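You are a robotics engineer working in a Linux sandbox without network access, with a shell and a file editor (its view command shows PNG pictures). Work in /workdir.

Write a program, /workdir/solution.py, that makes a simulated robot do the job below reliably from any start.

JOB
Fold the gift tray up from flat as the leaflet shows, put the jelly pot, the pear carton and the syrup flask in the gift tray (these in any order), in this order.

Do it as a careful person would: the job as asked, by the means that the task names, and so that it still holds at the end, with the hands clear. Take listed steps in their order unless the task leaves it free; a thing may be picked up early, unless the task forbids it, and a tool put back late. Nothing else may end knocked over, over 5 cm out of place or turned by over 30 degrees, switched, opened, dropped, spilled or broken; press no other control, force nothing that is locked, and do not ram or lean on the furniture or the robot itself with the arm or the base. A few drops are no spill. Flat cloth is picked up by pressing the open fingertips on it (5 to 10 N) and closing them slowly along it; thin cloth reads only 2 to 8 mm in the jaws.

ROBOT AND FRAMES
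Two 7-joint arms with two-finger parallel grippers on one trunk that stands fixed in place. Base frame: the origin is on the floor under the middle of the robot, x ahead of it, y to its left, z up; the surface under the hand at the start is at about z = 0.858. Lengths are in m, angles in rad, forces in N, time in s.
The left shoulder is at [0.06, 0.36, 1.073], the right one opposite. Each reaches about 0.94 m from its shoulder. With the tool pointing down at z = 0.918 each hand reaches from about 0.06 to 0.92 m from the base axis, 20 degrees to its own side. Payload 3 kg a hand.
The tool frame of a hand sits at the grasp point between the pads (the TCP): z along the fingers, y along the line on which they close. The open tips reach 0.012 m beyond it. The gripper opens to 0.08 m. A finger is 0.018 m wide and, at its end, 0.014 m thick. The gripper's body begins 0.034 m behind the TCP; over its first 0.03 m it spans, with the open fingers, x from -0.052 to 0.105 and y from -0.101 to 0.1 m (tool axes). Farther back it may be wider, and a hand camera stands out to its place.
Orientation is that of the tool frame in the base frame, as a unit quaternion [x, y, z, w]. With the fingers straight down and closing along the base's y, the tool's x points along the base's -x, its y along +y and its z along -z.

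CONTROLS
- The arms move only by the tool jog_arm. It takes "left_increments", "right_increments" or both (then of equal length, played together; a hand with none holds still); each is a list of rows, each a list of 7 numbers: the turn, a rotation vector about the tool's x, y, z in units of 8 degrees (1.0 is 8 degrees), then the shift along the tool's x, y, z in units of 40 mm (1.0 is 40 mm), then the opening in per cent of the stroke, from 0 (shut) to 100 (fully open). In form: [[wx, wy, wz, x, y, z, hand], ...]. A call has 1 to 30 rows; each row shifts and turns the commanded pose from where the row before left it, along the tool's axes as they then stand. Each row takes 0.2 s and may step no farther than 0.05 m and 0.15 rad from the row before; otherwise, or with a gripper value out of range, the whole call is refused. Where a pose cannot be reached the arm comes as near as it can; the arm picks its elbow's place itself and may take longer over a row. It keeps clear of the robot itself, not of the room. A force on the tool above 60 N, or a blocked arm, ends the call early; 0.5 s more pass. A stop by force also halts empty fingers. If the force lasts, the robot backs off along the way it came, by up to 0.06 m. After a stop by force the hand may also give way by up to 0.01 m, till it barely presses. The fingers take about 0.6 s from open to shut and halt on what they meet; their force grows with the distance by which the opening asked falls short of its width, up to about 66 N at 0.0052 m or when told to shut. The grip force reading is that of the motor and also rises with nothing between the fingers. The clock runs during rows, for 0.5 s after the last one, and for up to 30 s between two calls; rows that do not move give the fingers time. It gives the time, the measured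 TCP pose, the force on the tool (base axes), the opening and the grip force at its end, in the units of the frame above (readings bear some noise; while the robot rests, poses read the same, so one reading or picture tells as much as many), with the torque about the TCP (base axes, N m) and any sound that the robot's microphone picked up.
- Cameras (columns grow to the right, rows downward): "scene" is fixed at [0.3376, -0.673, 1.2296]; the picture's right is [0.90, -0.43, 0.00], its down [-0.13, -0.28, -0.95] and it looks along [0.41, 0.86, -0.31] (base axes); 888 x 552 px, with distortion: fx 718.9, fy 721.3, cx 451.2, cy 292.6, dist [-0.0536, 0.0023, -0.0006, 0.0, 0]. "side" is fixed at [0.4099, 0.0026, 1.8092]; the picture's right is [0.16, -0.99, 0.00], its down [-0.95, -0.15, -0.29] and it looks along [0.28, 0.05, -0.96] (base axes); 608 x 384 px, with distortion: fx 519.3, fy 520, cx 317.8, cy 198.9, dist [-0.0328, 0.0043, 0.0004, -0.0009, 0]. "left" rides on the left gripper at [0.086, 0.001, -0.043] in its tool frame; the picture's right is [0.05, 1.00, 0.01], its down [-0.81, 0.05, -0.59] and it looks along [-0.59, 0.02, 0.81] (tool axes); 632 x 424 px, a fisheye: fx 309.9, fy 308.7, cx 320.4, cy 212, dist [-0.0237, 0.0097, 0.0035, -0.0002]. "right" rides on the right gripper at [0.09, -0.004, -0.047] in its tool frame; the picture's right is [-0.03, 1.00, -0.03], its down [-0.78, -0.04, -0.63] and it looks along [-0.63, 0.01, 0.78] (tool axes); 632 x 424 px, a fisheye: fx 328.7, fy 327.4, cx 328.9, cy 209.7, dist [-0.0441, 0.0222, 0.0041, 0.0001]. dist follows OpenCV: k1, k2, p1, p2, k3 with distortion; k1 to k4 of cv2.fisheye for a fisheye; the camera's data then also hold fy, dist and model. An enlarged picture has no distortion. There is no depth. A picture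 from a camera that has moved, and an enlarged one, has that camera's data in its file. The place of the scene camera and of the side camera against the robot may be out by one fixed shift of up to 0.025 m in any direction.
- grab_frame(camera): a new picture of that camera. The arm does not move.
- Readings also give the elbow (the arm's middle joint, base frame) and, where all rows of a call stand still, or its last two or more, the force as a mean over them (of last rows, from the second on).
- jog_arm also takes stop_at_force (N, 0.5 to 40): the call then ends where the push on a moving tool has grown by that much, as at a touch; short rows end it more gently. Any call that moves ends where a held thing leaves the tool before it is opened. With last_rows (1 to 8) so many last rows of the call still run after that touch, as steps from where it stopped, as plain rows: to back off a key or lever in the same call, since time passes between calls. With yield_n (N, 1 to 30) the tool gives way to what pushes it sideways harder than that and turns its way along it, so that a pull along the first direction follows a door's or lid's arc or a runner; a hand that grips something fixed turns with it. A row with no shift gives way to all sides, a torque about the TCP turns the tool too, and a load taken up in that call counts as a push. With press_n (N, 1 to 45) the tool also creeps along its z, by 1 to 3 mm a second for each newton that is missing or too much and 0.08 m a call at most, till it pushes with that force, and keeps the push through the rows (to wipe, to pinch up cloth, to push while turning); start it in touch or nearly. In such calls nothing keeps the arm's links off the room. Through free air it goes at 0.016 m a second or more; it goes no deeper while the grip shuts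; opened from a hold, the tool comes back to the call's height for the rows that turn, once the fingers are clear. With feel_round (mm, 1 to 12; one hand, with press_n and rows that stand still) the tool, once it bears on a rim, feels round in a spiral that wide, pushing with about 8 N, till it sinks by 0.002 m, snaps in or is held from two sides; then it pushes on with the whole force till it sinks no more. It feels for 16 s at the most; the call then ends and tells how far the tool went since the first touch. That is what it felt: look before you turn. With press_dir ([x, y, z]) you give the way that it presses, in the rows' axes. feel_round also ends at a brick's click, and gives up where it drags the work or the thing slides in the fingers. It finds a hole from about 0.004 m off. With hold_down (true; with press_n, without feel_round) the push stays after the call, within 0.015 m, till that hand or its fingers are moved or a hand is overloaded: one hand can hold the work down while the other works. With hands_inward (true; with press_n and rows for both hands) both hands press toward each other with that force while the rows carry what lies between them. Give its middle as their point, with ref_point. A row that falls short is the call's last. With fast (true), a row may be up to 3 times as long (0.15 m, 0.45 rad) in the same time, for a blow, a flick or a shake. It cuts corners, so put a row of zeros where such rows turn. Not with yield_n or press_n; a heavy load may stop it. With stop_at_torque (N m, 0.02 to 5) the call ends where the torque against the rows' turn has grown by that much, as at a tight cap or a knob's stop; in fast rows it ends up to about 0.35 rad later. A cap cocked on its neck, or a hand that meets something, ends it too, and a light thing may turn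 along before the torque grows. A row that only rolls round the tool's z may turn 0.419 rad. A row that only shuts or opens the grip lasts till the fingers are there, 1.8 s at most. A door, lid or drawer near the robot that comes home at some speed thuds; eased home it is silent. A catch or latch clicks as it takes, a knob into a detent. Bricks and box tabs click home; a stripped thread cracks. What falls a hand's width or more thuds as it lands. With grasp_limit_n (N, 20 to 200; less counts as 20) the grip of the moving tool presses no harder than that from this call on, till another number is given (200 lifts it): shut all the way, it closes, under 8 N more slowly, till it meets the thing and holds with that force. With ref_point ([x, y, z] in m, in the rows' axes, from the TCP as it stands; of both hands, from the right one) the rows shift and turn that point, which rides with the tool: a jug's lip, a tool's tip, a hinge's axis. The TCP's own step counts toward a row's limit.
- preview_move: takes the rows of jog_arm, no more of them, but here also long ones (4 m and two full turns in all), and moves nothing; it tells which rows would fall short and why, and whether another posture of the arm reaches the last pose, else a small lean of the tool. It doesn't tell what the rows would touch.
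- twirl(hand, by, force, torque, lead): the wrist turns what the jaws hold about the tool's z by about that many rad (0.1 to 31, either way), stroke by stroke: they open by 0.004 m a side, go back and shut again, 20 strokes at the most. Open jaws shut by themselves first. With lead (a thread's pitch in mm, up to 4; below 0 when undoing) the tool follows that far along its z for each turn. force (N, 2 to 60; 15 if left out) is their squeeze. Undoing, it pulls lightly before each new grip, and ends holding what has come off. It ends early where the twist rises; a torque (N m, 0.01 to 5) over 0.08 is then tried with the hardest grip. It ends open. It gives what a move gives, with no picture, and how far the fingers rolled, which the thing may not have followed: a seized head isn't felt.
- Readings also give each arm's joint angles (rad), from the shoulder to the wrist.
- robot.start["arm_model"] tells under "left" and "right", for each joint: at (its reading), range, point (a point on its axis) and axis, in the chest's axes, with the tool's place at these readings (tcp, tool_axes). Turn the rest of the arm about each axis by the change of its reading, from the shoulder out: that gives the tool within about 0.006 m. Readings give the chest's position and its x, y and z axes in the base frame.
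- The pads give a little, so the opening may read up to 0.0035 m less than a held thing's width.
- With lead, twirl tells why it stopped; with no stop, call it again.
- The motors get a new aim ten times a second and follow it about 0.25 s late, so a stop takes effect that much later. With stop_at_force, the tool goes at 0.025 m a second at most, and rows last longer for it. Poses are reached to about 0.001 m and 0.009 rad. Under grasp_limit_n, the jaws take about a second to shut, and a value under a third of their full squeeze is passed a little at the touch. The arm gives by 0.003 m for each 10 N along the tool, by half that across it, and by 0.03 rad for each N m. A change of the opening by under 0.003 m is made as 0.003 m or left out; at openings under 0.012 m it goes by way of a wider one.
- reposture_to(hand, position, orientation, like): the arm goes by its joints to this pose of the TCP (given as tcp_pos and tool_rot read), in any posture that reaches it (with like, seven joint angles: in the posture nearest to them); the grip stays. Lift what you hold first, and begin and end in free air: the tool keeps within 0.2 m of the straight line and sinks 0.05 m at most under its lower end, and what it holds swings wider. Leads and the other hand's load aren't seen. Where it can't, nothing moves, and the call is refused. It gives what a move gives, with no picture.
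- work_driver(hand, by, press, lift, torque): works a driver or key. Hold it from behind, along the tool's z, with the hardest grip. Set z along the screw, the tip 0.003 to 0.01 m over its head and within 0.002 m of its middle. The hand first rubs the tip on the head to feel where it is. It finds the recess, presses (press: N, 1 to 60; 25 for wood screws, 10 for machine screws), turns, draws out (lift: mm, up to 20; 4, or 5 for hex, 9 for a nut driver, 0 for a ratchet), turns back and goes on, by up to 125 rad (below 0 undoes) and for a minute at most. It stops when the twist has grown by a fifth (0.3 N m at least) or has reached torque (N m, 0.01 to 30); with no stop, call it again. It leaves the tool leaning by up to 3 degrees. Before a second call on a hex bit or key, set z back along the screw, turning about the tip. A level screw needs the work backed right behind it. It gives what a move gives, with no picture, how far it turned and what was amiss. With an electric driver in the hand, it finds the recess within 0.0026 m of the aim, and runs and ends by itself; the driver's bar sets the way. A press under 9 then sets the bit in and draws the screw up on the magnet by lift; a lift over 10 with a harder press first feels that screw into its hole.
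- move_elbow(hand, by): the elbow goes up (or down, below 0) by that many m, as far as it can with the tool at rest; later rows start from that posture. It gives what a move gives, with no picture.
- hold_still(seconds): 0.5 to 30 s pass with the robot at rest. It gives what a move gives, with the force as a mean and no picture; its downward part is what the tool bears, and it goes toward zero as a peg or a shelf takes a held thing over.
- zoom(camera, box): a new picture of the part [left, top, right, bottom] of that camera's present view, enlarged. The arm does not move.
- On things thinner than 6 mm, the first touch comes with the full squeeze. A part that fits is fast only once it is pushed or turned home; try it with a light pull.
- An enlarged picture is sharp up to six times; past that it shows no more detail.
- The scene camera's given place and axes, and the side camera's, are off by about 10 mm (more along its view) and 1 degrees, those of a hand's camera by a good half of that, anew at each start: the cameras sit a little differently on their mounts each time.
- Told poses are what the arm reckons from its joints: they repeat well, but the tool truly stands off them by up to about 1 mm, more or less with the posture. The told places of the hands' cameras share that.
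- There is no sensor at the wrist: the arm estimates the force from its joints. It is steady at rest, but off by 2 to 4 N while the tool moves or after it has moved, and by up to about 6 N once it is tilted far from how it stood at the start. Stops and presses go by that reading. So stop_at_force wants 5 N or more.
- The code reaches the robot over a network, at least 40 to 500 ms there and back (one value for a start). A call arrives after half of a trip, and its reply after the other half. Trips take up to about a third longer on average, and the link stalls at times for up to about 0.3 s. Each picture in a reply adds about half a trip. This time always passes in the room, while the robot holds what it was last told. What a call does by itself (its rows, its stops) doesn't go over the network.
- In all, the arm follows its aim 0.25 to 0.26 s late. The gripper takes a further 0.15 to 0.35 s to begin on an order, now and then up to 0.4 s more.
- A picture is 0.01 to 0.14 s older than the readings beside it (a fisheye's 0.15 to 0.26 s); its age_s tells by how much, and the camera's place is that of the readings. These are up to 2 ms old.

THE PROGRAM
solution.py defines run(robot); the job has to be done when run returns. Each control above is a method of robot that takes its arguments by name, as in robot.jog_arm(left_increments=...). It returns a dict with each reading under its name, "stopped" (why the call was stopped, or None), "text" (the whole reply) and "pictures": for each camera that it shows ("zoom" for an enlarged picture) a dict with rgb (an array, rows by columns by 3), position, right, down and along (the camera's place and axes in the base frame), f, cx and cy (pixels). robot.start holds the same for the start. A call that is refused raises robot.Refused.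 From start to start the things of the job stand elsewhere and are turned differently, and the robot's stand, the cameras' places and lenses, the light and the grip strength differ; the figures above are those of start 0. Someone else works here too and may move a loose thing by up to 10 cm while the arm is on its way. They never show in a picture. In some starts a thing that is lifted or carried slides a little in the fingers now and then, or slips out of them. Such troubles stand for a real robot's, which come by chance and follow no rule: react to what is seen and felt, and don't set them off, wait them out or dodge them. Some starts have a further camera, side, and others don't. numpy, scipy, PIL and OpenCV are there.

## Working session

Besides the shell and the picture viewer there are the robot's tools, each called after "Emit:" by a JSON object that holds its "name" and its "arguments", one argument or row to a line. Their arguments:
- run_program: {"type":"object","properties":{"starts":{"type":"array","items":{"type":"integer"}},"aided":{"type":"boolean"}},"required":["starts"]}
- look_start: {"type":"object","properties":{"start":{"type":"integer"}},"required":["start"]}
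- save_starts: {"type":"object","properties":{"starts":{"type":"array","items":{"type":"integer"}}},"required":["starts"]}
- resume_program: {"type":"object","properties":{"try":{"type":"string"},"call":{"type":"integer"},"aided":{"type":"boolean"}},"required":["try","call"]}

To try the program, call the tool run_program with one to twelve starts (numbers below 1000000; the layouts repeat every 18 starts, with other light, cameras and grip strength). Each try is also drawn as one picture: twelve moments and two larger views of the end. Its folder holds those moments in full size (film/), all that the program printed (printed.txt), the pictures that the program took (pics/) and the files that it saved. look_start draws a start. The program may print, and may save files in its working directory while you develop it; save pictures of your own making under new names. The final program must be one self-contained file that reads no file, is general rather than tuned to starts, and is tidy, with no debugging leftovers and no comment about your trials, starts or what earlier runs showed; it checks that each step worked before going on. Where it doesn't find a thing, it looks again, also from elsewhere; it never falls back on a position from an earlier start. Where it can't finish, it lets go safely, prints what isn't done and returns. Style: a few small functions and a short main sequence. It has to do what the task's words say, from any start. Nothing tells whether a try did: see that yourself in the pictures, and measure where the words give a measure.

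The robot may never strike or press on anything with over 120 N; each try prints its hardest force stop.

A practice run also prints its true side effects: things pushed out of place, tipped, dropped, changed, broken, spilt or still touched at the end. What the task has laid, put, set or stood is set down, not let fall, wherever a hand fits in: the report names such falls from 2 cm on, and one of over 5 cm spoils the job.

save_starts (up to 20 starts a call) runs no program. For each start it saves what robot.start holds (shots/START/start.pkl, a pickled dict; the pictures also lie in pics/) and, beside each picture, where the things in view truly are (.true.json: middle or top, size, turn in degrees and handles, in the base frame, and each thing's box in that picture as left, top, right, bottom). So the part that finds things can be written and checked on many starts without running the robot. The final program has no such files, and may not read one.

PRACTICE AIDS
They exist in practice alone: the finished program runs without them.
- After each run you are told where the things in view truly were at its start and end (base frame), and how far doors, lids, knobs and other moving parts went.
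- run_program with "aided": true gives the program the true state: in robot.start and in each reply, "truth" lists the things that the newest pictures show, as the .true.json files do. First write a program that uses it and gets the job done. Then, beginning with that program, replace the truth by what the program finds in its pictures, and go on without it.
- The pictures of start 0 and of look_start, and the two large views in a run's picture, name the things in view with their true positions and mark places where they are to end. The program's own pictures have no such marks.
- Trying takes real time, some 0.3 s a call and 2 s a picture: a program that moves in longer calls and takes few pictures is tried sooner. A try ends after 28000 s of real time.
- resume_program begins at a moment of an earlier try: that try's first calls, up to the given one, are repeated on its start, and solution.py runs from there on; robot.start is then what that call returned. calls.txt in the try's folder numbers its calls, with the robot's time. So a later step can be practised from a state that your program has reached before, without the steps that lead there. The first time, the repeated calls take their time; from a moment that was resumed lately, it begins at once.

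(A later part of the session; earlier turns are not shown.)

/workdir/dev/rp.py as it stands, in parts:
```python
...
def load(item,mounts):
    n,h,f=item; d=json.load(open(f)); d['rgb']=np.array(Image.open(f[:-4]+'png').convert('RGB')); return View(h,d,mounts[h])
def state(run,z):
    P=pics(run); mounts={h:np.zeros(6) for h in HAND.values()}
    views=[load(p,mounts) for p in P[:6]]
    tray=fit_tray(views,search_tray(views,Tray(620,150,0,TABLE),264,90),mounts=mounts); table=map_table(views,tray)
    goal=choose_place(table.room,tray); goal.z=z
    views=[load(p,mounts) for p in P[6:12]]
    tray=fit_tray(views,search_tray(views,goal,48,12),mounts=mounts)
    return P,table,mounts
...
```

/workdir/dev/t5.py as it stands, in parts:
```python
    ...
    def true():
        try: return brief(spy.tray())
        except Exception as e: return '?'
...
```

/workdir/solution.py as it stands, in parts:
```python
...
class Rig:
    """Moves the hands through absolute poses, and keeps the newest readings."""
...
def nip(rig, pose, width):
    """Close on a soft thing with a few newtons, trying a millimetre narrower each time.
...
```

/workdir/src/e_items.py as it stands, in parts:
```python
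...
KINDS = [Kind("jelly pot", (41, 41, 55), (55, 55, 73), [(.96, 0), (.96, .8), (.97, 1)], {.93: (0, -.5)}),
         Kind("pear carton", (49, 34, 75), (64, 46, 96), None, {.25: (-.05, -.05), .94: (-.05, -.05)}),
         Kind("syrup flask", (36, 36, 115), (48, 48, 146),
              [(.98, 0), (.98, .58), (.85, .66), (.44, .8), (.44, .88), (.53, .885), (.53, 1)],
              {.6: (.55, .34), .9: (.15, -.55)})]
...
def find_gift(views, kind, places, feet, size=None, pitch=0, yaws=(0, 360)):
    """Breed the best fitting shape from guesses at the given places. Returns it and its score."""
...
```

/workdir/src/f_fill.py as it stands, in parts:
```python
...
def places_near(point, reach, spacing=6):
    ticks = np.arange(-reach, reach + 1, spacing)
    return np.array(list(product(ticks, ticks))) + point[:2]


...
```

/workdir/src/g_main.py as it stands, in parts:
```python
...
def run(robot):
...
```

Emit:
{"name": "run_program", "arguments": {
  "starts": [61,62,63,64,65,66]
}}

```text
start 61: the program ran to its end; ended at 761 s after 408 calls; force stops 0; side effects: none; picture: runs/140_start61/film.png
truly, at the start (base frame, m): gift tray middle [0.604, 0.211, 0.867], turned 82.0 degrees; jelly pot middle [0.517, -0.115, 0.908], turned -81.0 degrees; gift tray inside top [0.6, 0.212, 0.869], turned 82.0 degrees; pear carton middle [0.618, -0.134, 0.919], turned 126.0 degrees; syrup flask middle [0.692, -0.144, 0.941], turned 20.0 degrees; hazelnut cup middle [0.541, -0.269, 0.903], turned -106.0 degrees; gift tray right board middle [0.612, -0.121, 0.871], turned -98.0 degrees; gift tray right back ear middle [0.534, 0.361, 0.867], turned to 0.0 degrees (shut 90.0, open 0.0); gift tray left inner wall middle [0.578, 0.021, 0.867], turned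 to 0.0 degrees (shut 90.0, open 0.0); gift tray back wall middle [0.514, 0.223, 0.867], turned to 0.0 degrees (shut 90.0, open 0.0); gift tray left wall top middle [0.582, 0.048, 0.867], turned to 0.0 degrees (shut 90.0, open 0.0); gift tray leaflet middle [0.878, -0.067, 0.998], turned -92.0 degrees; gift tray right outer wall middle [0.623, 0.347, 0.867], turned to 0.0 degrees (shut 90.0, open 0.0); gift tray right wall top middle [0.626, 0.374, 0.867], turned to 0.0 degrees (shut 90.0, open 0.0); gift tray left front ear middle [0.674, 0.061, 0.867], turned to 0.0 degrees (shut 90.0, open 0.0); gift tray right inner wall middle [0.63, 0.401, 0.867], turned to 0.0 degrees (shut 90.0, open 0.0)
truly, at the end (base frame, m): gift tray middle [0.471, 0.181, 0.867], turned 80.0 degrees; jelly pot middle [0.461, 0.115, 0.899], turned 0.0 degrees; gift tray inside top [0.467, 0.182, 0.869], turned 80.0 degrees; pear carton middle [0.451, 0.186, 0.911], turned -101.0 degrees; syrup flask middle [0.501, 0.239, 0.933], turned 40.0 degrees; gift tray right wall top middle [0.491, 0.29, 0.915], turned to 90.0 degrees (shut 90.0, open 0.0); gift tray right inner wall middle [0.49, 0.286, 0.892], turned to 89.1 degrees (shut 90.0, open 0.0); gift tray right outer wall middle [0.491, 0.293, 0.891], turned to 89.4 degrees (shut 90.0, open 0.0); gift tray right front ear middle [0.528, 0.283, 0.89], turned to 89.6 degrees (shut 90.0, open 0.0); gift tray back wall middle [0.406, 0.193, 0.891], turned to 90.1 degrees (shut 90.0, open 0.0); gift tray front wall middle [0.537, 0.169, 0.891], turned to 89.4 degrees (shut 90.0, open 0.0); gift tray right board middle [0.612, -0.121, 0.871], turned -98.0 degrees; gift tray left wall top middle [0.451, 0.073, 0.915], turned to 87.9 degrees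 (shut 90.0, open 0.0); gift tray left inner wall middle [0.452, 0.077, 0.892], turned to 91.3 degrees (shut 90.0, open 0.0); gift tray left outer wall middle [0.451, 0.07, 0.891], turned to 89.4 degrees (shut 90.0, open 0.0); gift tray left back ear middle [0.415, 0.08, 0.89], turned to 89.6 degrees (shut 90.0, open 0.0)
truly, parts that move: gift tray right back ear turns from 90 (shut) to 0 (open) degrees: 0 at the start, -78.9 to 155.3 on the way, 89.6 at the end; gift tray left inner wall turns from 90 (shut) to 0 (open) degrees: 0 at the start, 0 to 138.4 on the way, 91.3 at the end; gift tray back wall turns from 90 (shut) to 0 (open) degrees: 0 at the start, -0.1 to 161.6 on the way, 90.1 at the end; gift tray left wall top turns from 90 (shut) to 0 (open) degrees: 0 at the start, 0 to 89 on the way, 87.9 at the end; gift tray right outer wall turns from 90 (shut) to 0 (open) degrees: 0 at the start, -0.1 to 90.6 on the way, 89.4 at the end; gift tray right wall top turns from 90 (shut) to 0 (open) degrees: 0 at the start, 0 to 90.8 on the way, 90 at the end; gift tray left front ear turns from 90 (shut) to 0 (open) degrees: 0 at the start, -67.1 to 154.6 on the way, 89.6 at the end; gift tray right inner wall turns from 90 (shut) to 0 (open) degrees: 0 at the start, 0 to 128.4 on the way, 89.1 at the end
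The tray is folded, and the three gifts stand in it.

start 62: the program ran to its end; ended at 773 s after 385 calls; force stops 0; side effects: none; picture: runs/140_start62/film.png
truly, at the start (base frame, m): gift tray middle [0.597, 0.071, 0.866], turned 116.0 degrees; jelly pot middle [0.644, -0.24, 0.912], turned -103.0 degrees; gift tray inside top [0.593, 0.069, 0.867], turned 116.0 degrees; pear carton middle [0.558, -0.201, 0.921], turned 34.0 degrees; syrup flask middle [0.484, -0.155, 0.941], turned -6.0 degrees; gift tray right wall top middle [0.525, 0.219, 0.866], turned to 0.0 degrees (shut 90.0, open 0.0); gift tray right back ear middle [0.456, 0.157, 0.866], turned to 0.0 degrees (shut 90.0, open 0.0); gift tray right inner wall middle [0.513, 0.244, 0.866], turned to 0.0 degrees (shut 90.0, open 0.0); gift tray right outer wall middle [0.537, 0.195, 0.866], turned to 0.0 degrees (shut 90.0, open 0.0); gift tray right board middle [0.562, -0.196, 0.871], turned 65.0 degrees; gift tray right front ear middle [0.617, 0.235, 0.866], turned to 0.0 degrees (shut 90.0, open 0.0); hazelnut cup middle [0.523, -0.353, 0.902], turned -110.0 degrees; gift tray back wall middle [0.515, 0.032, 0.866], turned to 0.0 degrees (shut 90.0, open 0.0); gift tray left back ear middle [0.577, -0.093, 0.866], turned to 0.0 degrees (shut 90.0, open 0.0); gift tray front wall middle [0.679, 0.11, 0.866], turned to 0.0 degrees (shut 90.0, open 0.0); gift tray left inner wall middle [0.68, -0.102, 0.866], turned to 0.0 degrees (shut 90.0, open 0.0)
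truly, at the end (base frame, m): gift tray middle [0.49, 0.181, 0.866], turned 80.0 degrees; jelly pot middle [0.479, 0.117, 0.902], turned 38.0 degrees; gift tray inside top [0.486, 0.182, 0.867], turned 80.0 degrees; pear carton middle [0.523, 0.24, 0.911], turned -10.0 degrees; syrup flask middle [0.467, 0.185, 0.931], turned 0.0 degrees; gift tray right wall top middle [0.509, 0.289, 0.914], turned to 89.1 degrees (shut 90.0, open 0.0); gift tray right inner wall middle [0.508, 0.286, 0.89], turned to 90.1 degrees (shut 90.0, open 0.0); gift tray right outer wall middle [0.509, 0.293, 0.89], turned to 89.4 degrees (shut 90.0, open 0.0); gift tray right back ear middle [0.472, 0.296, 0.889], turned to 89.6 degrees (shut 90.0, open 0.0); gift tray right front ear middle [0.545, 0.283, 0.889], turned to 89.6 degrees (shut 90.0, open 0.0); gift tray back wall middle [0.424, 0.192, 0.89], turned to 89.9 degrees (shut 90.0, open 0.0); gift tray front wall middle [0.555, 0.169, 0.89], turned to 89.4 degrees (shut 90.0, open 0.0); gift tray right board middle [0.562, -0.196, 0.871], turned 65.0 degrees; gift tray left wall top middle [0.471, 0.072, 0.914], turned to 87.6 degrees (shut 90.0, open 0.0); gift tray left inner wall middle [0.471, 0.076, 0.891], turned to 91.5 degrees (shut 90.0, open 0.0); hazelnut cup middle [0.523, -0.353, 0.902], turned -110.0 degrees
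truly, parts that move: gift tray right wall top turns from 90 (shut) to 0 (open) degrees: 0 at the start, 0 to 90.6 on the way, 89.1 at the end; gift tray right back ear turns from 90 (shut) to 0 (open) degrees: 0 at the start, -78.9 to 155.2 on the way, 89.6 at the end; gift tray right inner wall turns from 90 (shut) to 0 (open) degrees: 0 at the start, 0 to 130.3 on the way, 90.1 at the end; gift tray right outer wall turns from 90 (shut) to 0 (open) degrees: 0 at the start, -0.1 to 90.6 on the way, 89.4 at the end; gift tray right front ear turns from 90 (shut) to 0 (open) degrees: 0 at the start, -73.9 to 154.8 on the way, 89.6 at the end; gift tray back wall turns from 90 (shut) to 0 (open) degrees: 0 at the start, -0.1 to 161.4 on the way, 89.9 at the end; gift tray left back ear turns from 90 (shut) to 0 (open) degrees: 0 at the start, -78.9 to 154.9 on the way, 89.6 at the end; gift tray front wall turns from 90 (shut) to 0 (open) degrees: 0 at the start, 0 to 159.5 on the way, 89.4 at the end
The tray is folded, and the three gifts stand in it.

start 63: the program ran to its end; ended at 665 s after 364 calls; force stops 0; side effects: none; picture: runs/140_start63/film.png
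truly, at the start (base frame, m): gift tray middle [0.541, 0.284, 0.863], turned -134.0 degrees; jelly pot middle [0.532, -0.036, 0.903], turned -59.0 degrees; gift tray inside top [0.544, 0.281, 0.865], turned -134.0 degrees; pear carton middle [0.611, -0.022, 0.915], turned 34.0 degrees; syrup flask middle [0.713, 0.005, 0.942], turned 120.0 degrees; hazelnut cup middle [0.548, -0.21, 0.899], turned -136.0 degrees; gift tray front wall middle [0.475, 0.346, 0.863], turned to 0.0 degrees (shut 90.0, open 0.0); gift tray right front ear middle [0.38, 0.245, 0.863], turned to 0.0 degrees (shut 90.0, open 0.0); gift tray right outer wall middle [0.446, 0.184, 0.863], turned to 0.0 degrees (shut 90.0, open 0.0); gift tray right board middle [0.621, -0.014, 0.867], turned -81.0 degrees; gift tray right wall top middle [0.427, 0.165, 0.863], turned to 0.0 degrees (shut 90.0, open 0.0); gift tray right inner wall middle [0.408, 0.145, 0.863], turned to 0.0 degrees (shut 90.0, open 0.0); gift tray left front ear middle [0.573, 0.446, 0.863], turned to 0.0 degrees (shut 90.0, open 0.0); gift tray back wall middle [0.606, 0.221, 0.863], turned to 0.0 degrees (shut 90.0, open 0.0); oat cup middle [0.575, -0.346, 0.899], turned -102.0 degrees; gift tray left outer wall middle [0.636, 0.383, 0.863], turned to 0.0 degrees (shut 90.0, open 0.0)
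truly, at the end (base frame, m): gift tray middle [0.468, 0.183, 0.863], turned -103.0 degrees; jelly pot middle [0.451, 0.118, 0.894], turned -12.0 degrees; gift tray inside top [0.471, 0.182, 0.865], turned -103.0 degrees; pear carton middle [0.479, 0.239, 0.906], turned 77.0 degrees; syrup flask middle [0.444, 0.18, 0.934], turned 167.0 degrees; gift tray left wall top middle [0.492, 0.291, 0.911], turned to 89.8 degrees (shut 90.0, open 0.0); gift tray left outer wall middle [0.493, 0.294, 0.887], turned to 89.4 degrees (shut 90.0, open 0.0); gift tray left inner wall middle [0.491, 0.287, 0.888], turned to 89.3 degrees (shut 90.0, open 0.0); gift tray left front ear middle [0.456, 0.299, 0.886], turned to 89.6 degrees (shut 90.0, open 0.0); gift tray left back ear middle [0.528, 0.282, 0.886], turned to 89.6 degrees (shut 90.0, open 0.0); gift tray right board middle [0.621, -0.014, 0.867], turned -81.0 degrees; gift tray right back ear middle [0.48, 0.067, 0.886], turned to 89.6 degrees (shut 90.0, open 0.0); gift tray right wall top middle [0.443, 0.076, 0.911], turned to 87.5 degrees (shut 90.0, open 0.0); gift tray back wall middle [0.533, 0.168, 0.887], turned to 89.4 degrees (shut 90.0, open 0.0); gift tray right outer wall middle [0.442, 0.072, 0.887], turned to 89.4 degrees (shut 90.0, open 0.0); gift tray right inner wall middle [0.444, 0.079, 0.888], turned to 91.7 degrees (shut 90.0, open 0.0)
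truly, parts that move: gift tray front wall turns from 90 (shut) to 0 (open) degrees: 0 at the start, -0.1 to 161.4 on the way, 90.1 at the end; gift tray right front ear turns from 90 (shut) to 0 (open) degrees: 0 at the start, -78.9 to 153.9 on the way, 89.6 at the end; gift tray right outer wall turns from 90 (shut) to 0 (open) degrees: 0 at the start, -0.1 to 90.7 on the way, 89.4 at the end; gift tray right wall top turns from 90 (shut) to 0 (open) degrees: 0 at the start, 0 to 88.7 on the way, 87.5 at the end; gift tray right inner wall turns from 90 (shut) to 0 (open) degrees: 0 at the start, 0 to 136.1 on the way, 91.7 at the end; gift tray left front ear turns from 90 (shut) to 0 (open) degrees: 0 at the start, -78.9 to 156.4 on the way, 89.6 at the end; gift tray back wall turns from 90 (shut) to 0 (open) degrees: 0 at the start, -0.1 to 159.6 on the way, 89.4 at the end; gift tray left outer wall turns from 90 (shut) to 0 (open) degrees: 0 at the start, -0.1 to 90.6 on the way, 89.4 at the end
The tray is folded, and the three gifts stand in it.

start 64: the program ran to its end; ended at 617 s after 354 calls; force stops 0; side effects: none; picture: runs/140_start64/film.png
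truly, at the start (base frame, m): gift tray middle [0.682, 0.187, 0.858], turned -47.0 degrees; jelly pot middle [0.66, -0.145, 0.899], turned 43.0 degrees; gift tray inside top [0.685, 0.19, 0.86], turned -47.0 degrees; pear carton middle [0.743, -0.127, 0.909], turned 28.0 degrees; syrup flask middle [0.815, -0.097, 0.936], turned -27.0 degrees; gift tray left inner wall middle [0.551, 0.327, 0.858], turned to 0.0 degrees (shut 90.0, open 0.0); gift tray left wall top middle [0.569, 0.308, 0.858], turned to 0.0 degrees (shut 90.0, open 0.0); gift tray left outer wall middle [0.588, 0.288, 0.858], turned to 0.0 degrees (shut 90.0, open 0.0); gift tray left front ear middle [0.521, 0.228, 0.858], turned to 0.0 degrees (shut 90.0, open 0.0); gift tray left back ear middle [0.652, 0.35, 0.858], turned to 0.0 degrees (shut 90.0, open 0.0); juice glass middle [0.581, 0.504, 0.899], turned 97.0 degrees; gift tray front wall middle [0.615, 0.125, 0.858], turned to 0.0 degrees (shut 90.0, open 0.0); hazelnut cup middle [0.644, -0.336, 0.894], turned -71.0 degrees; gift tray back wall middle [0.748, 0.249, 0.858], turned to 0.0 degrees (shut 90.0, open 0.0); gift tray right board middle [0.733, -0.128, 0.863], turned -73.0 degrees; orange half middle [0.695, 0.523, 0.889], turned 97.0 degrees
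truly, at the end (base frame, m): gift tray middle [0.5, 0.184, 0.858], turned -87.0 degrees; jelly pot middle [0.504, 0.119, 0.89], turned 120.0 degrees; gift tray inside top [0.504, 0.184, 0.86], turned -87.0 degrees; pear carton middle [0.497, 0.241, 0.9], turned 93.0 degrees; syrup flask middle [0.476, 0.175, 0.927], turned 5.0 degrees; gift tray left wall top middle [0.495, 0.294, 0.906], turned to 89.6 degrees (shut 90.0, open 0.0); gift tray left inner wall middle [0.495, 0.29, 0.883], turned to 89.5 degrees (shut 90.0, open 0.0); gift tray left outer wall middle [0.495, 0.297, 0.882], turned to 89.4 degrees (shut 90.0, open 0.0); gift tray left back ear middle [0.532, 0.295, 0.881], turned to 89.6 degrees (shut 90.0, open 0.0); gift tray left front ear middle [0.457, 0.292, 0.881], turned to 89.6 degrees (shut 90.0, open 0.0); gift tray back wall middle [0.567, 0.187, 0.882], turned to 89.4 degrees (shut 90.0, open 0.0); gift tray front wall middle [0.433, 0.18, 0.882], turned to 89.4 degrees (shut 90.0, open 0.0); gift tray right board middle [0.733, -0.128, 0.863], turned -73.0 degrees; gift tray right wall top middle [0.505, 0.073, 0.906], turned to 88.0 degrees (shut 90.0, open 0.0); gift tray right inner wall middle [0.505, 0.077, 0.883], turned to 91.2 degrees (shut 90.0, open 0.0); gift tray right outer wall middle [0.505, 0.07, 0.882], turned to 89.4 degrees (shut 90.0, open 0.0)
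truly, parts that move: gift tray left inner wall turns from 90 (shut) to 0 (open) degrees: 0 at the start, 0 to 121.6 on the way, 89.5 at the end; gift tray left wall top turns from 90 (shut) to 0 (open) degrees: 0 at the start, 0 to 91.2 on the way, 89.6 at the end; gift tray left outer wall turns from 90 (shut) to 0 (open) degrees: 0 at the start, -0.1 to 90.7 on the way, 89.4 at the end; gift tray left front ear turns from 90 (shut) to 0 (open) degrees: 0 at the start, -78.9 to 154.2 on the way, 89.6 at the end; gift tray left back ear turns from 90 (shut) to 0 (open) degrees: 0 at the start, -73.3 to 155.6 on the way, 89.6 at the end; gift tray front wall turns from 90 (shut) to 0 (open) degrees: 0 at the start, -0.1 to 161.4 on the way, 89.4 at the end; gift tray back wall turns from 90 (shut) to 0 (open) degrees: 0 at the start, 0 to 159.3 on the way, 89.4 at the end; gift tray right front ear turns from 90 (shut) to 0 (open) degrees: 0 at the start, -78.9 to 154.4 on the way, 89.6 at the end
The tray is folded, and the three gifts stand in it.

start 65: the program ran to its end; ended at 719 s after 411 calls; force stops 0; side effects: none; picture: runs/140_start65/film.png
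truly, at the start (base frame, m): gift tray middle [0.665, 0.236, 0.857], turned -107.0 degrees; jelly pot middle [0.622, -0.131, 0.898], turned -50.0 degrees; gift tray inside top [0.669, 0.234, 0.858], turned -107.0 degrees; pear carton middle [0.719, -0.117, 0.911], turned -85.0 degrees; syrup flask middle [0.811, -0.078, 0.927], turned 36.0 degrees; gift tray front wall middle [0.578, 0.262, 0.857], turned to 0.0 degrees (shut 90.0, open 0.0); gift tray left front ear middle [0.621, 0.395, 0.857], turned to 0.0 degrees (shut 90.0, open 0.0); gift tray right front ear middle [0.538, 0.129, 0.857], turned to 0.0 degrees (shut 90.0, open 0.0); gift tray left outer wall middle [0.706, 0.367, 0.857], turned to 0.0 degrees (shut 90.0, open 0.0); gift tray left wall top middle [0.714, 0.393, 0.857], turned to 0.0 degrees (shut 90.0, open 0.0); gift tray right outer wall middle [0.624, 0.104, 0.857], turned to 0.0 degrees (shut 90.0, open 0.0); hazelnut cup middle [0.702, -0.277, 0.893], turned -120.0 degrees; gift tray left inner wall middle [0.722, 0.419, 0.857], turned to 0.0 degrees (shut 90.0, open 0.0); gift tray back wall middle [0.751, 0.209, 0.857], turned to 0.0 degrees (shut 90.0, open 0.0); gift tray right wall top middle [0.616, 0.078, 0.857], turned to 0.0 degrees (shut 90.0, open 0.0); gift tray right board middle [0.722, -0.11, 0.861], turned -74.0 degrees
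truly, at the end (base frame, m): gift tray middle [0.502, 0.182, 0.856], turned -90.0 degrees; jelly pot middle [0.501, 0.118, 0.889], turned 25.0 degrees; gift tray inside top [0.506, 0.182, 0.858], turned -90.0 degrees; pear carton middle [0.524, 0.244, 0.903], turned 0.0 degrees; syrup flask middle [0.48, 0.182, 0.918], turned 66.0 degrees; gift tray left wall top middle [0.501, 0.292, 0.905], turned to 88.6 degrees (shut 90.0, open 0.0); gift tray left inner wall middle [0.501, 0.288, 0.881], turned to 90.5 degrees (shut 90.0, open 0.0); gift tray left outer wall middle [0.501, 0.296, 0.881], turned to 89.4 degrees (shut 90.0, open 0.0); gift tray left back ear middle [0.539, 0.292, 0.88], turned to 89.6 degrees (shut 90.0, open 0.0); gift tray left front ear middle [0.464, 0.292, 0.879], turned to 89.6 degrees (shut 90.0, open 0.0); gift tray back wall middle [0.568, 0.182, 0.881], turned to 89.4 degrees (shut 90.0, open 0.0); gift tray front wall middle [0.435, 0.182, 0.881], turned to 90.1 degrees (shut 90.0, open 0.0); gift tray right board middle [0.722, -0.11, 0.861], turned -74.0 degrees; gift tray right wall top middle [0.502, 0.072, 0.905], turned to 87.5 degrees (shut 90.0, open 0.0); gift tray right inner wall middle [0.502, 0.076, 0.881], turned to 91.6 degrees (shut 90.0, open 0.0); gift tray right outer wall middle [0.502, 0.068, 0.881], turned to 89.4 degrees (shut 90.0, open 0.0)
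truly, parts that move: gift tray front wall turns from 90 (shut) to 0 (open) degrees: 0 at the start, -0.1 to 161.8 on the way, 90.1 at the end; gift tray left front ear turns from 90 (shut) to 0 (open) degrees: 0 at the start, -78.9 to 158.3 on the way, 89.6 at the end; gift tray right front ear turns from 90 (shut) to 0 (open) degrees: 0 at the start, -78.9 to 160.6 on the way, 89.6 at the end; gift tray left outer wall turns from 90 (shut) to 0 (open) degrees: 0 at the start, -0.1 to 90.5 on the way, 89.4 at the end; gift tray left wall top turns from 90 (shut) to 0 (open) degrees: 0 at the start, 0 to 90.2 on the way, 88.6 at the end; gift tray right outer wall turns from 90 (shut) to 0 (open) degrees: 0 at the start, -0.1 to 90.7 on the way, 89.4 at the end; gift tray left inner wall turns from 90 (shut) to 0 (open) degrees: 0 at the start, 0 to 132.7 on the way, 90.5 at the end; gift tray back wall turns from 90 (shut) to 0 (open) degrees: 0 at the start, 0 to 159.6 on the way, 89.4 at the end
The tray is folded, and the three gifts stand in it.

start 66: the program ran to its end; ended at 792 s after 403 calls; force stops 0; side effects: none; picture: runs/140_start66/film.png
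truly, at the start (base frame, m): gift tray middle [0.663, 0.2, 0.868], turned 40.0 degrees; jelly pot middle [0.574, -0.048, 0.911], turned -36.0 degrees; gift tray inside top [0.66, 0.203, 0.87], turned 40.0 degrees; pear carton middle [0.656, -0.084, 0.918], turned -5.0 degrees; syrup flask middle [0.737, -0.108, 0.948], turned 45.0 degrees; hazelnut cup middle [0.58, -0.246, 0.904], turned -116.0 degrees; gift tray right board middle [0.662, -0.08, 0.872], turned -107.0 degrees; gift tray left front ear middle [0.615, 0.041, 0.868], turned to 0.0 degrees (shut 90.0, open 0.0); gift tray left inner wall middle [0.517, 0.075, 0.868], turned to 0.0 degrees (shut 90.0, open 0.0); gift tray back wall middle [0.604, 0.269, 0.868], turned to 0.0 degrees (shut 90.0, open 0.0); gift tray left wall top middle [0.537, 0.093, 0.868], turned to 0.0 degrees (shut 90.0, open 0.0); gift tray left outer wall middle [0.558, 0.111, 0.868], turned to 0.0 degrees (shut 90.0, open 0.0); gift tray right back ear middle [0.711, 0.358, 0.868], turned to 0.0 degrees (shut 90.0, open 0.0); oat cup middle [0.542, -0.37, 0.904], turned -95.0 degrees; gift tray left back ear middle [0.499, 0.177, 0.868], turned to 0.0 degrees (shut 90.0, open 0.0); gift tray right outer wall middle [0.767, 0.289, 0.868], turned to 0.0 degrees (shut 90.0, open 0.0)
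truly, at the end (base frame, m): gift tray middle [0.476, 0.185, 0.868], turned 80.0 degrees; jelly pot middle [0.462, 0.124, 0.902], turned 14.0 degrees; gift tray inside top [0.472, 0.185, 0.87], turned 80.0 degrees; pear carton middle [0.484, 0.241, 0.909], turned 80.0 degrees; syrup flask middle [0.452, 0.183, 0.94], turned 65.0 degrees; gift tray right wall top middle [0.495, 0.293, 0.916], turned to 89.7 degrees (shut 90.0, open 0.0); gift tray right inner wall middle [0.495, 0.289, 0.893], turned to 89.4 degrees (shut 90.0, open 0.0); gift tray right outer wall middle [0.496, 0.296, 0.892], turned to 89.4 degrees (shut 90.0, open 0.0); gift tray right back ear middle [0.459, 0.299, 0.891], turned to 89.6 degrees (shut 90.0, open 0.0); gift tray right front ear middle [0.532, 0.286, 0.891], turned to 89.6 degrees (shut 90.0, open 0.0); gift tray right board middle [0.662, -0.08, 0.872], turned -107.0 degrees; gift tray back wall middle [0.41, 0.196, 0.892], turned to 90.1 degrees (shut 90.0, open 0.0); gift tray front wall middle [0.541, 0.173, 0.892], turned to 89.4 degrees (shut 90.0, open 0.0); gift tray left front ear middle [0.493, 0.07, 0.891], turned to 89.6 degrees (shut 90.0, open 0.0); gift tray left wall top middle [0.456, 0.076, 0.916], turned to 88.4 degrees (shut 90.0, open 0.0); hazelnut cup middle [0.58, -0.246, 0.904], turned -116.0 degrees
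truly, parts that move: gift tray left front ear turns from 90 (shut) to 0 (open) degrees: 0 at the start, -67.8 to 152.2 on the way, 89.6 at the end; gift tray left inner wall turns from 90 (shut) to 0 (open) degrees: 0 at the start, 0 to 132.8 on the way, 90.8 at the end; gift tray back wall turns from 90 (shut) to 0 (open) degrees: 0 at the start, -0.1 to 161.4 on the way, 90.1 at the end; gift tray left wall top turns from 90 (shut) to 0 (open) degrees: 0 at the start, 0 to 89.2 on the way, 88.4 at the end; gift tray left outer wall turns from 90 (shut) to 0 (open) degrees: 0 at the start, -0.1 to 90.7 on the way, 89.4 at the end; gift tray right back ear turns from 90 (shut) to 0 (open) degrees: 0 at the start, -78.9 to 157.6 on the way, 89.6 at the end; gift tray left back ear turns from 90 (shut) to 0 (open) degrees: 0 at the start, -78.9 to 157.4 on the way, 89.6 at the end; gift tray right outer wall turns from 90 (shut) to 0 (open) degrees: 0 at the start, -0.1 to 90.6 on the way, 89.4 at the end
The tray is folded, and the three gifts stand in it.
```

```bash
cd /workdir && ls shots | tr '\n' ' '; ls shots/0/pics; cat > dev/rp2.py <<'EOF'
import sys; sys.path.insert(0,'/workdir/dev')
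from rp import *
from multiprocessing import Pool
def truth(s):
    T={}
    for f in glob.glob(f'/workdir/shots/{s%18}/pics/*.true.json')+glob.glob(f'/workdir/shots/{s%18+18}/pics/*.true.json'):
        d=json.load(open(f)); d=d if isinstance(d,list) else d.get('things',d)
        for t in d: T[t['name']]=t
    return T
def one(run):
    s=int(run.split('start')[1]); T=truth(s); z=1000*T['gift tray']['centre'][2]-1.5
    P,table,mounts=state(run,z)
    L=[l.split() for l in open(f'/workdir/runs/{run}/calls.txt')]; L=[l for l in L if l[0].isdigit()]
    G=[int(l[0]) for l in L if l[3]=='grab_frame']; assert len(G)==len(P)
    i=next(i for i in range(1,len(P)) if P[i][1]=='right' and P[i-1][1]=='right')
    gaps=[G[k+1]-G[k]-1 for k in range(i,len(P)-1) if P[k][1]=='right' and P[k-1][1]=='right']
    outer=[load(p,mounts) for p in P[:i] if p[1]=='right']
    # first three views after the folding
    j=max(k for k in range(1,i) if G[k]-G[k-1]>8)+2
    outer=[load(p,mounts) for p in P[j:j+6] if p[1]=='right']
    o=f'{run} looks{(i-j)//6} {gaps}'
    for kind in KINDS:
        g,sc=find_gift(outer,kind,places_near(table.board,210),(z+9,z+13)); q=1000*np.array(T[kind.name]['size'])
        o+=f' | {sc:.2f} '+(f'{g.length-q[0]:+.1f}' if kind.profile else f'{g.length-max(q[:2]):+.1f} {g.width-min(q[:2]):+.1f}')+f' h{g.height-q[2]:+.0f}'
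    return o
if __name__=='__main__':
    cv2.setNumThreads(1)
    with Pool(2) as p:
        for o in p.imap(one,[r.split('/')[-1] for r in sorted(glob.glob('/workdir/runs/139_*')+glob.glob('/workdir/runs/140_*'))]): print(o,flush=True)
EOF
OMP_NUM_THREADS=1 OPENBLAS_NUM_THREADS=1 python3 dev/rp2.py; python3 - <<'EOF'
from PIL import Image
import glob
M=Image.new('RGB',(474*4,318*2))
fs=[f'/workdir/runs/139_start54/pics/{n}_right.png' for n in (398,417)]+[sorted(glob.glob(f'/workdir/runs/140_start{s}/pics/*_left.png'))[-1] for s in range(61,67)]
for i,f in enumerate(fs): M.paste(Image.open(f).convert('RGB').resize((474,318)),(474*(i%4),318*(i//4)))
M.save('/workdir/v/e140.png')
EOF
```

```text
0 1 10 11 12 13 14 15 16 17 18 19 2 20 21 22 23 24 25 26 27 28 29 3 30 31 32 33 34 35 4 5 6 7 8 9 000_left.json
000_left.png
000_left.true.json
000_right.json
000_right.png
000_right.true.json
000_scene.json
000_scene.png
000_scene.true.json
000_side.json
000_side.png
000_side.true.json
139_start49 looks1 [13, 4, 4] | 0.32 +2.0 h-2 | 0.37 -0.7 -0.2 h-0 | 0.36 -0.3 h-1
139_start50 looks1 [13, 4, 4] | 0.32 +1.0 h-1 | 0.36 +0.8 -0.2 h-1 | 0.38 +1.4 h+1
139_start51 looks1 [13, 4, 4] | 0.34 +1.3 h-2 | 0.38 -0.6 -0.1 h-0 | 0.37 -0.1 h-1
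139_start52 looks1 [23, 4, 4] | 0.32 +2.1 h-1 | 0.36 -0.1 -0.9 h-1 | 0.32 +0.8 h-1
139_start53 looks1 [13, 4, 4] | 0.26 +0.5 h-1 | 0.40 -0.7 +0.2 h-1 | 0.36 +2.2 h+0
139_start54 looks1 [23, 6, 4, 4] | 0.35 +0.5 h+0 | 0.37 -0.8 -1.2 h+2 | 0.34 -1.9 h+1
139_start55 looks1 [13, 4, 4] | 0.34 +0.7 h-1 | 0.38 -0.1 -0.6 h+1 | 0.36 -0.9 h-1
139_start56 looks1 [13, 4, 4] | 0.34 +0.8 h-2 | 0.33 +0.7 -0.2 h+0 | 0.32 -4.8 h+3
139_start57 looks1 [4, 2, 4, 11] | 0.34 +0.3 h+0 | 0.37 -0.4 -1.1 h+3 | 0.36 -2.0 h+2
139_start58 looks1 [13, 4, 4] | 0.35 -0.6 h+2 | 0.36 +0.4 +0.1 h-0 | 0.36 +1.3 h+3
139_start59 looks1 [4, 2, 1, 4, 24] | 0.32 -1.3 h-0 | 0.37 -0.7 +0.0 h-0 | 0.38 -0.3 h+1
139_start60 looks1 [4, 15, 4] | 0.33 +1.1 h-3 | 0.36 +0.9 -0.5 h+1 | 0.33 -0.2 h+0
140_start61 looks1 [4, 4, 15] | 0.32 +0.7 h-3 | 0.38 -0.9 -0.4 h-0 | 0.34 +0.1 h+0
140_start62 looks1 [13, 2, 4, 4] | 0.26 -1.8 h+1 | 0.35 -0.1 +0.3 h+3 | 0.33 +2.1 h-1
140_start63 looks1 [17, 4, 4] | 0.32 +1.4 h+0 | 0.33 +0.2 +0.2 h+0 | 0.35 +0.9 h-2
140_start64 looks1 [24, 4, 4] | 0.31 +1.6 h-2 | 0.35 +0.4 +0.5 h-0 | 0.33 +0.5 h-0
140_start65 looks1 [24, 4, 4] | 0.35 +1.0 h-2 | 0.37 +0.3 -0.1 h-1 | 0.33 -0.2 h-3
140_start66 looks1 [13, 4, 4] | 0.33 +4.4 h-8 | 0.34 +0.8 +0.0 h+1 | 0.37 -2.5 h-1
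```

View /workdir/v/e140.png

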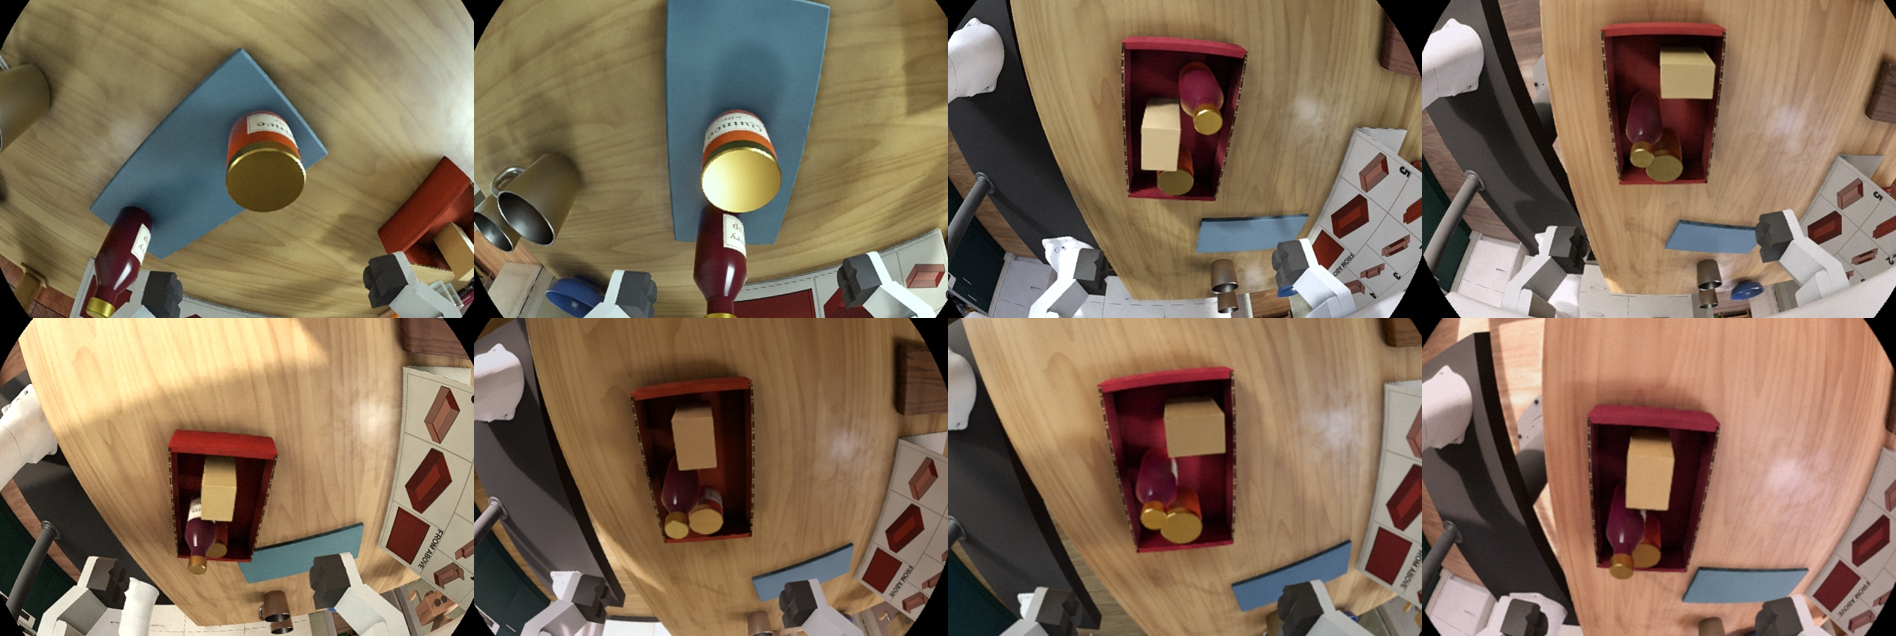

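```bash
cd /workdir && cat src/*.py > solution.py && cat >> solution.py <<'EOF'

def run(robot):
    rig = Rig(robot)
    go = rig.go
    def g(paths,*a,**k):
        r = go(paths,*a,**k); print('ask %.1f -> %.1f F %.1f t %.1f'%(paths['right'][-1].gap, rig.pose('right').gap, rig.reply['right_grasp_force'], rig.reply['time']), ' | '.join(l for l in rig.reply['text'].split('\n') if not l.startswith(('left','right_','right j','chest','time','stops so far','hardest press')))[:200]); return r
    rig.go = g
    pose = rig.pose('right'); print('start', pose.gap)
    nip(rig, pose, pose.gap - 26)
    rig.go({'right':[rig.aim['right']]*3})
EOF
```

```text
(no output)
```

Emit:
{"name": "resume_program", "arguments": {
  "try": "139_start54",
  "call": 315
}}

```text
start 54: the program ran to its end; ended at 598 s after 21 calls; force stops 0; side effects: gt pears is still touched; picture: runs/141_start54/film.png
truly, at the start (base frame, m): gift tray middle [0.638, 0.159, 0.859], turned -42.0 degrees; jelly pot middle [0.517, -0.149, 0.901], turned -99.0 degrees; gift tray inside top [0.641, 0.162, 0.861], turned -42.0 degrees; pear carton middle [0.591, -0.2, 0.915], turned 162.0 degrees; syrup flask middle [0.667, -0.227, 0.931], turned -177.0 degrees; gift tray right board middle [0.598, -0.188, 0.864], turned -113.0 degrees; gift tray left inner wall middle [0.497, 0.288, 0.859], turned to 0.0 degrees (shut 90.0, open 0.0); gift tray left wall top middle [0.517, 0.27, 0.859], turned to 0.0 degrees (shut 90.0, open 0.0); gift tray left outer wall middle [0.537, 0.251, 0.859], turned to 0.0 degrees (shut 90.0, open 0.0); gift tray left front ear middle [0.475, 0.187, 0.859], turned to 0.0 degrees (shut 90.0, open 0.0); gift tray left back ear middle [0.596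, 0.319, 0.859], turned to 0.0 degrees (shut 90.0, open 0.0); hazelnut cup middle [0.559, -0.398, 0.896], turned -132.0 degrees; gift tray right front ear middle [0.681, -0.001, 0.859], turned to 0.0 degrees (shut 90.0, open 0.0); gift tray front wall middle [0.577, 0.092, 0.859], turned to 0.0 degrees (shut 90.0, open 0.0); gift tray back wall middle [0.7, 0.226, 0.859], turned to 0.0 degrees (shut 90.0, open 0.0); juice glass middle [0.688, 0.466, 0.901], turned 84.0 degrees
truly, at the end (base frame, m): gift tray middle [0.508, 0.178, 0.859], turned -90.0 degrees; jelly pot middle [0.517, -0.149, 0.901], turned -99.0 degrees; gift tray inside top [0.512, 0.178, 0.861], turned -90.0 degrees; pear carton middle [0.592, -0.2, 0.915], turned 161.0 degrees; syrup flask middle [0.667, -0.227, 0.931], turned -177.0 degrees; gift tray right board middle [0.598, -0.188, 0.864], turned -113.0 degrees; hazelnut cup middle [0.559, -0.398, 0.896], turned -132.0 degrees; juice glass middle [0.688, 0.466, 0.901], turned 84.0 degrees; gift tray right back ear middle [0.544, 0.068, 0.883], turned to 89.6 degrees (shut 90.0, open 0.0); gift tray right wall top middle [0.507, 0.068, 0.908], turned to 87.5 degrees (shut 90.0, open 0.0); juice glass middle [0.699, 0.566, 0.901], turned 84.0 degrees; gift tray right outer wall middle [0.507, 0.065, 0.884], turned to 89.4 degrees (shut 90.0, open 0.0); gift tray left wall top middle [0.508, 0.288, 0.908], turned to 88.1 degrees (shut 90.0, open 0.0); gift tray right inner wall middle [0.507, 0.072, 0.884], turned to 91.6 degrees (shut 90.0, open 0.0); oat cup middle [0.568, -0.503, 0.896], turned -111.0 degrees; gift tray right front ear middle [0.469, 0.068, 0.882], turned to 89.6 degrees (shut 90.0, open 0.0)
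truly, parts that move: gift tray left inner wall turns from 90 (shut) to 0 (open) degrees: 0 at the start, 0 to 130.3 on the way, 91.1 at the end; gift tray left wall top turns from 90 (shut) to 0 (open) degrees: 0 at the start, 0 to 89.6 on the way, 88.1 at the end; gift tray left outer wall turns from 90 (shut) to 0 (open) degrees: 0 at the start, -0.1 to 90.6 on the way, 89.4 at the end; gift tray left front ear turns from 90 (shut) to 0 (open) degrees: 0 at the start, -78.9 to 156.4 on the way, 89.6 at the end; gift tray left back ear turns from 90 (shut) to 0 (open) degrees: 0 at the start, -75.2 to 156.7 on the way, 89.6 at the end; gift tray right front ear turns from 90 (shut) to 0 (open) degrees: 0 at the start, -78.9 to 156.9 on the way, 89.6 at the end; gift tray front wall turns from 90 (shut) to 0 (open) degrees: 0 at the start, -0.1 to 161.3 on the way, 90 at the end; gift tray back wall turns from 90 (shut) to 0 (open) degrees: 0 at the start, -0.1 to 159.9 on the way, 89.4 at the end
start 67.9
ask 47.9 -> 48.1 F 0.0 t 567.3 
ask 45.9 -> 44.9 F 0.0 t 568.3 
ask 46.9 -> 47.0 F 0.0 t 570.1 
ask 44.8 -> 44.1 F 0.0 t 571.1 
ask 46.1 -> 46.1 F 0.0 t 572.9 
ask 43.9 -> 43.2 F 0.7 t 574.4 
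ask 45.2 -> 45.2 F 0.1 t 576.0 
ask 43.0 -> 43.2 F 2.8 t 577.5 
ask 45.2 -> 45.2 F 0.1 t 579.3 
ask 43.0 -> 42.9 F 2.5 t 580.8 
ask 44.9 -> 44.9 F 0.0 t 582.6 
ask 42.7 -> 42.9 F 2.5 t 584.1 
ask 44.9 -> 44.9 F 0.1 t 585.9 
ask 42.7 -> 42.9 F 2.5 t 586.8 
ask 44.9 -> 44.9 F 0.1 t 588.8 
ask 42.7 -> 42.9 F 2.7 t 590.3 
ask 44.9 -> 44.9 F 0.0 t 592.1 
ask 42.7 -> 42.9 F 2.5 t 593.1 
ask 44.9 -> 44.9 F 0.1 t 594.9 
ask 42.7 -> 42.9 F 2.6 t 596.4 
ask 42.7 -> 42.9 F 2.9 t 597.5
```

```bash
cd /workdir && cat src/*.py > solution.py && cat >> solution.py <<'EOF'

def run(robot):
    r = robot.start
    print(r['time'], r['right_finger_gap'], r['right_grasp_force'], r['right_tcp_pos'], r['stopped'], r['text'][-300:])
    r = robot.hold_still(seconds=1)
    print(r['time'], r['right_finger_gap'], r['right_grasp_force'])
    robot.grab_frame(camera='right')
EOF
```

```text
(no output)
```

Emit:
{"name": "resume_program", "arguments": {
  "try": "139_start54",
  "call": 356
}}

```text
start 54: the program ran to its end; ended at 649 s after 2 calls; force stops 0; side effects: none; picture: runs/142_start54/film.png
truly, at the start (base frame, m): gift tray middle [0.638, 0.159, 0.859], turned -42.0 degrees; jelly pot middle [0.517, -0.149, 0.901], turned -99.0 degrees; gift tray inside top [0.641, 0.162, 0.861], turned -42.0 degrees; pear carton middle [0.591, -0.2, 0.915], turned 162.0 degrees; syrup flask middle [0.667, -0.227, 0.931], turned -177.0 degrees; gift tray right board middle [0.598, -0.188, 0.864], turned -113.0 degrees; gift tray left inner wall middle [0.497, 0.288, 0.859], turned to 0.0 degrees (shut 90.0, open 0.0); gift tray left wall top middle [0.517, 0.27, 0.859], turned to 0.0 degrees (shut 90.0, open 0.0); gift tray left outer wall middle [0.537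, 0.251, 0.859], turned to 0.0 degrees (shut 90.0, open 0.0); gift tray left front ear middle [0.475, 0.187, 0.859], turned to 0.0 degrees (shut 90.0, open 0.0); gift tray left back ear middle [0.596, 0.319, 0.859], turned to 0.0 degrees (shut 90.0, open 0.0); hazelnut cup middle [0.559, -0.398, 0.896], turned -132.0 degrees; gift tray right front ear middle [0.681, -0.001, 0.859], turned to 0.0 degrees (shut 90.0, open 0.0); gift tray front wall middle [0.577, 0.092, 0.859], turned to 0.0 degrees (shut 90.0, open 0.0); gift tray back wall middle [0.7, 0.226, 0.859], turned to 0.0 degrees (shut 90.0, open 0.0); juice glass middle [0.688, 0.466, 0.901], turned 84.0 degrees
truly, at the end (base frame, m): gift tray middle [0.508, 0.178, 0.859], turned -91.0 degrees; jelly pot middle [0.586, -0.186, 0.901], turned -99.0 degrees; gift tray inside top [0.512, 0.178, 0.861], turned -91.0 degrees; pear carton middle [0.53, 0.236, 0.906], turned -90.0 degrees; syrup flask middle [0.667, -0.227, 0.931], turned -177.0 degrees; gift tray right board middle [0.598, -0.188, 0.864], turned -113.0 degrees; gift tray right outer wall middle [0.507, 0.065, 0.884], turned to 89.4 degrees (shut 90.0, open 0.0); gift tray right wall top middle [0.507, 0.068, 0.908], turned to 87.5 degrees (shut 90.0, open 0.0); gift tray right inner wall middle [0.507, 0.072, 0.884], turned to 91.6 degrees (shut 90.0, open 0.0); hazelnut cup middle [0.559, -0.398, 0.896], turned -132.0 degrees; juice glass middle [0.688, 0.466, 0.901], turned 84.0 degrees; juice glass middle [0.699, 0.566, 0.901], turned 84.0 degrees; gift tray left wall top middle [0.509, 0.289, 0.908], turned to 88.1 degrees (shut 90.0, open 0.0); gift tray left outer wall middle [0.509, 0.292, 0.884], turned to 89.4 degrees (shut 90.0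, open 0.0); gift tray left inner wall middle [0.509, 0.285, 0.884], turned to 91.1 degrees (shut 90.0, open 0.0); gift tray left back ear middle [0.546, 0.288, 0.883], turned to 89.6 degrees (shut 90.0, open 0.0)
truly, parts that move: gift tray left inner wall turns from 90 (shut) to 0 (open) degrees: 0 at the start, 0 to 91.1 on the way, 91.1 at the end; gift tray left wall top turns from 90 (shut) to 0 (open) degrees: 0 at the start, 0 to 88.1 on the way, 88.1 at the end; gift tray left outer wall turns from 90 (shut) to 0 (open) degrees: 0 at the start, 0 to 89.4 on the way, 89.4 at the end; gift tray left front ear turns from 90 (shut) to 0 (open) degrees: 0 at the start, 0 to 0 on the way, 0 at the end; gift tray left back ear turns from 90 (shut) to 0 (open) degrees: 0 at the start, 0 to 89.6 on the way, 89.6 at the end; gift tray right front ear turns from 90 (shut) to 0 (open) degrees: 0 at the start, 0 to 0 on the way, 0 at the end; gift tray front wall turns from 90 (shut) to 0 (open) degrees: 0 at the start, 0 to 90 on the way, 90 at the end; gift tray back wall turns from 90 (shut) to 0 (open) degrees: 0 at the start, 0 to 89.4 on the way, 89.4 at the end
647.2 0.0 21.0 [0.5178, -0.1481, 0.9195] None ight_grasp_force: 21.0
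right_joint angles: [0.147, 0.11, 0.286, 2.374, -0.054, 0.663, -0.044]
right_elbow: [0.1691, -0.3201, 1.3781]
right joints allow a turn about the tool's z of: [2.094, -3.665]
chest position: [-0.0001, 0.0, 1.0729]
chest axes: [[1.0, 0.0, 0.0], [0.0, 1.0, 0.0], [0.0, 0.0, 1.0]]
648.7 0.0 21.1
```

```bash
cd /workdir && cat src/*.py > solution.py && cmp solution.py runs/140_start66/solution.py && cmp solution.py runs/139_start49/solution.py && echo identical; grep -n -i -E "truth|open\(|pickle|debug|trial|TODO" solution.py; python3 - <<'EOF'
import ast,re
s=open('/workdir/solution.py').read(); t=ast.parse(s)
names=[n.name for n in ast.walk(t) if isinstance(n,(ast.FunctionDef,ast.ClassDef))]
print('unused:',[n for n in names if len(re.findall(r'\b'+n+r'\b',s))<2])
EOF
tail -16 solution.py
```

```text
identical
186:        todo, slips = list(self.steps(paths, step)), 0
187:        while todo:
188:            self.send(todo[:30], options)
194:                todo = todo[int(re.search(r"\d+|$", why)[0] or 30) - 1 + slips:]
196:                if todo:
197:                    paths = {hand: paths.get(hand, [])[todo[0][0]:] or [aim] for hand, aim in self.aim.items()}
198:                    todo = list(self.steps(paths, step))
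205:                todo = todo[30:]
unused: ['run']

# ---------------------------------------------------------------- the job

def run(robot):
    rig, undone = Rig(robot), "The tray is neither fully folded nor filled"
    try:
        tray, table = bring_blank(rig)
        tray = fold_tray(rig, tray, table.room)
        undone = "The tray is folded, but not filled"
        fill_tray(rig, tray, table)
        print("The tray is folded, and the three gifts stand in it.")
    except (Trouble, robot.Refused) as trouble:
        print(f"{undone}: {trouble}.")
        with suppress(Trouble, robot.Refused):
            let_go(rig)
            rig.rise(TABLE + 250)
```

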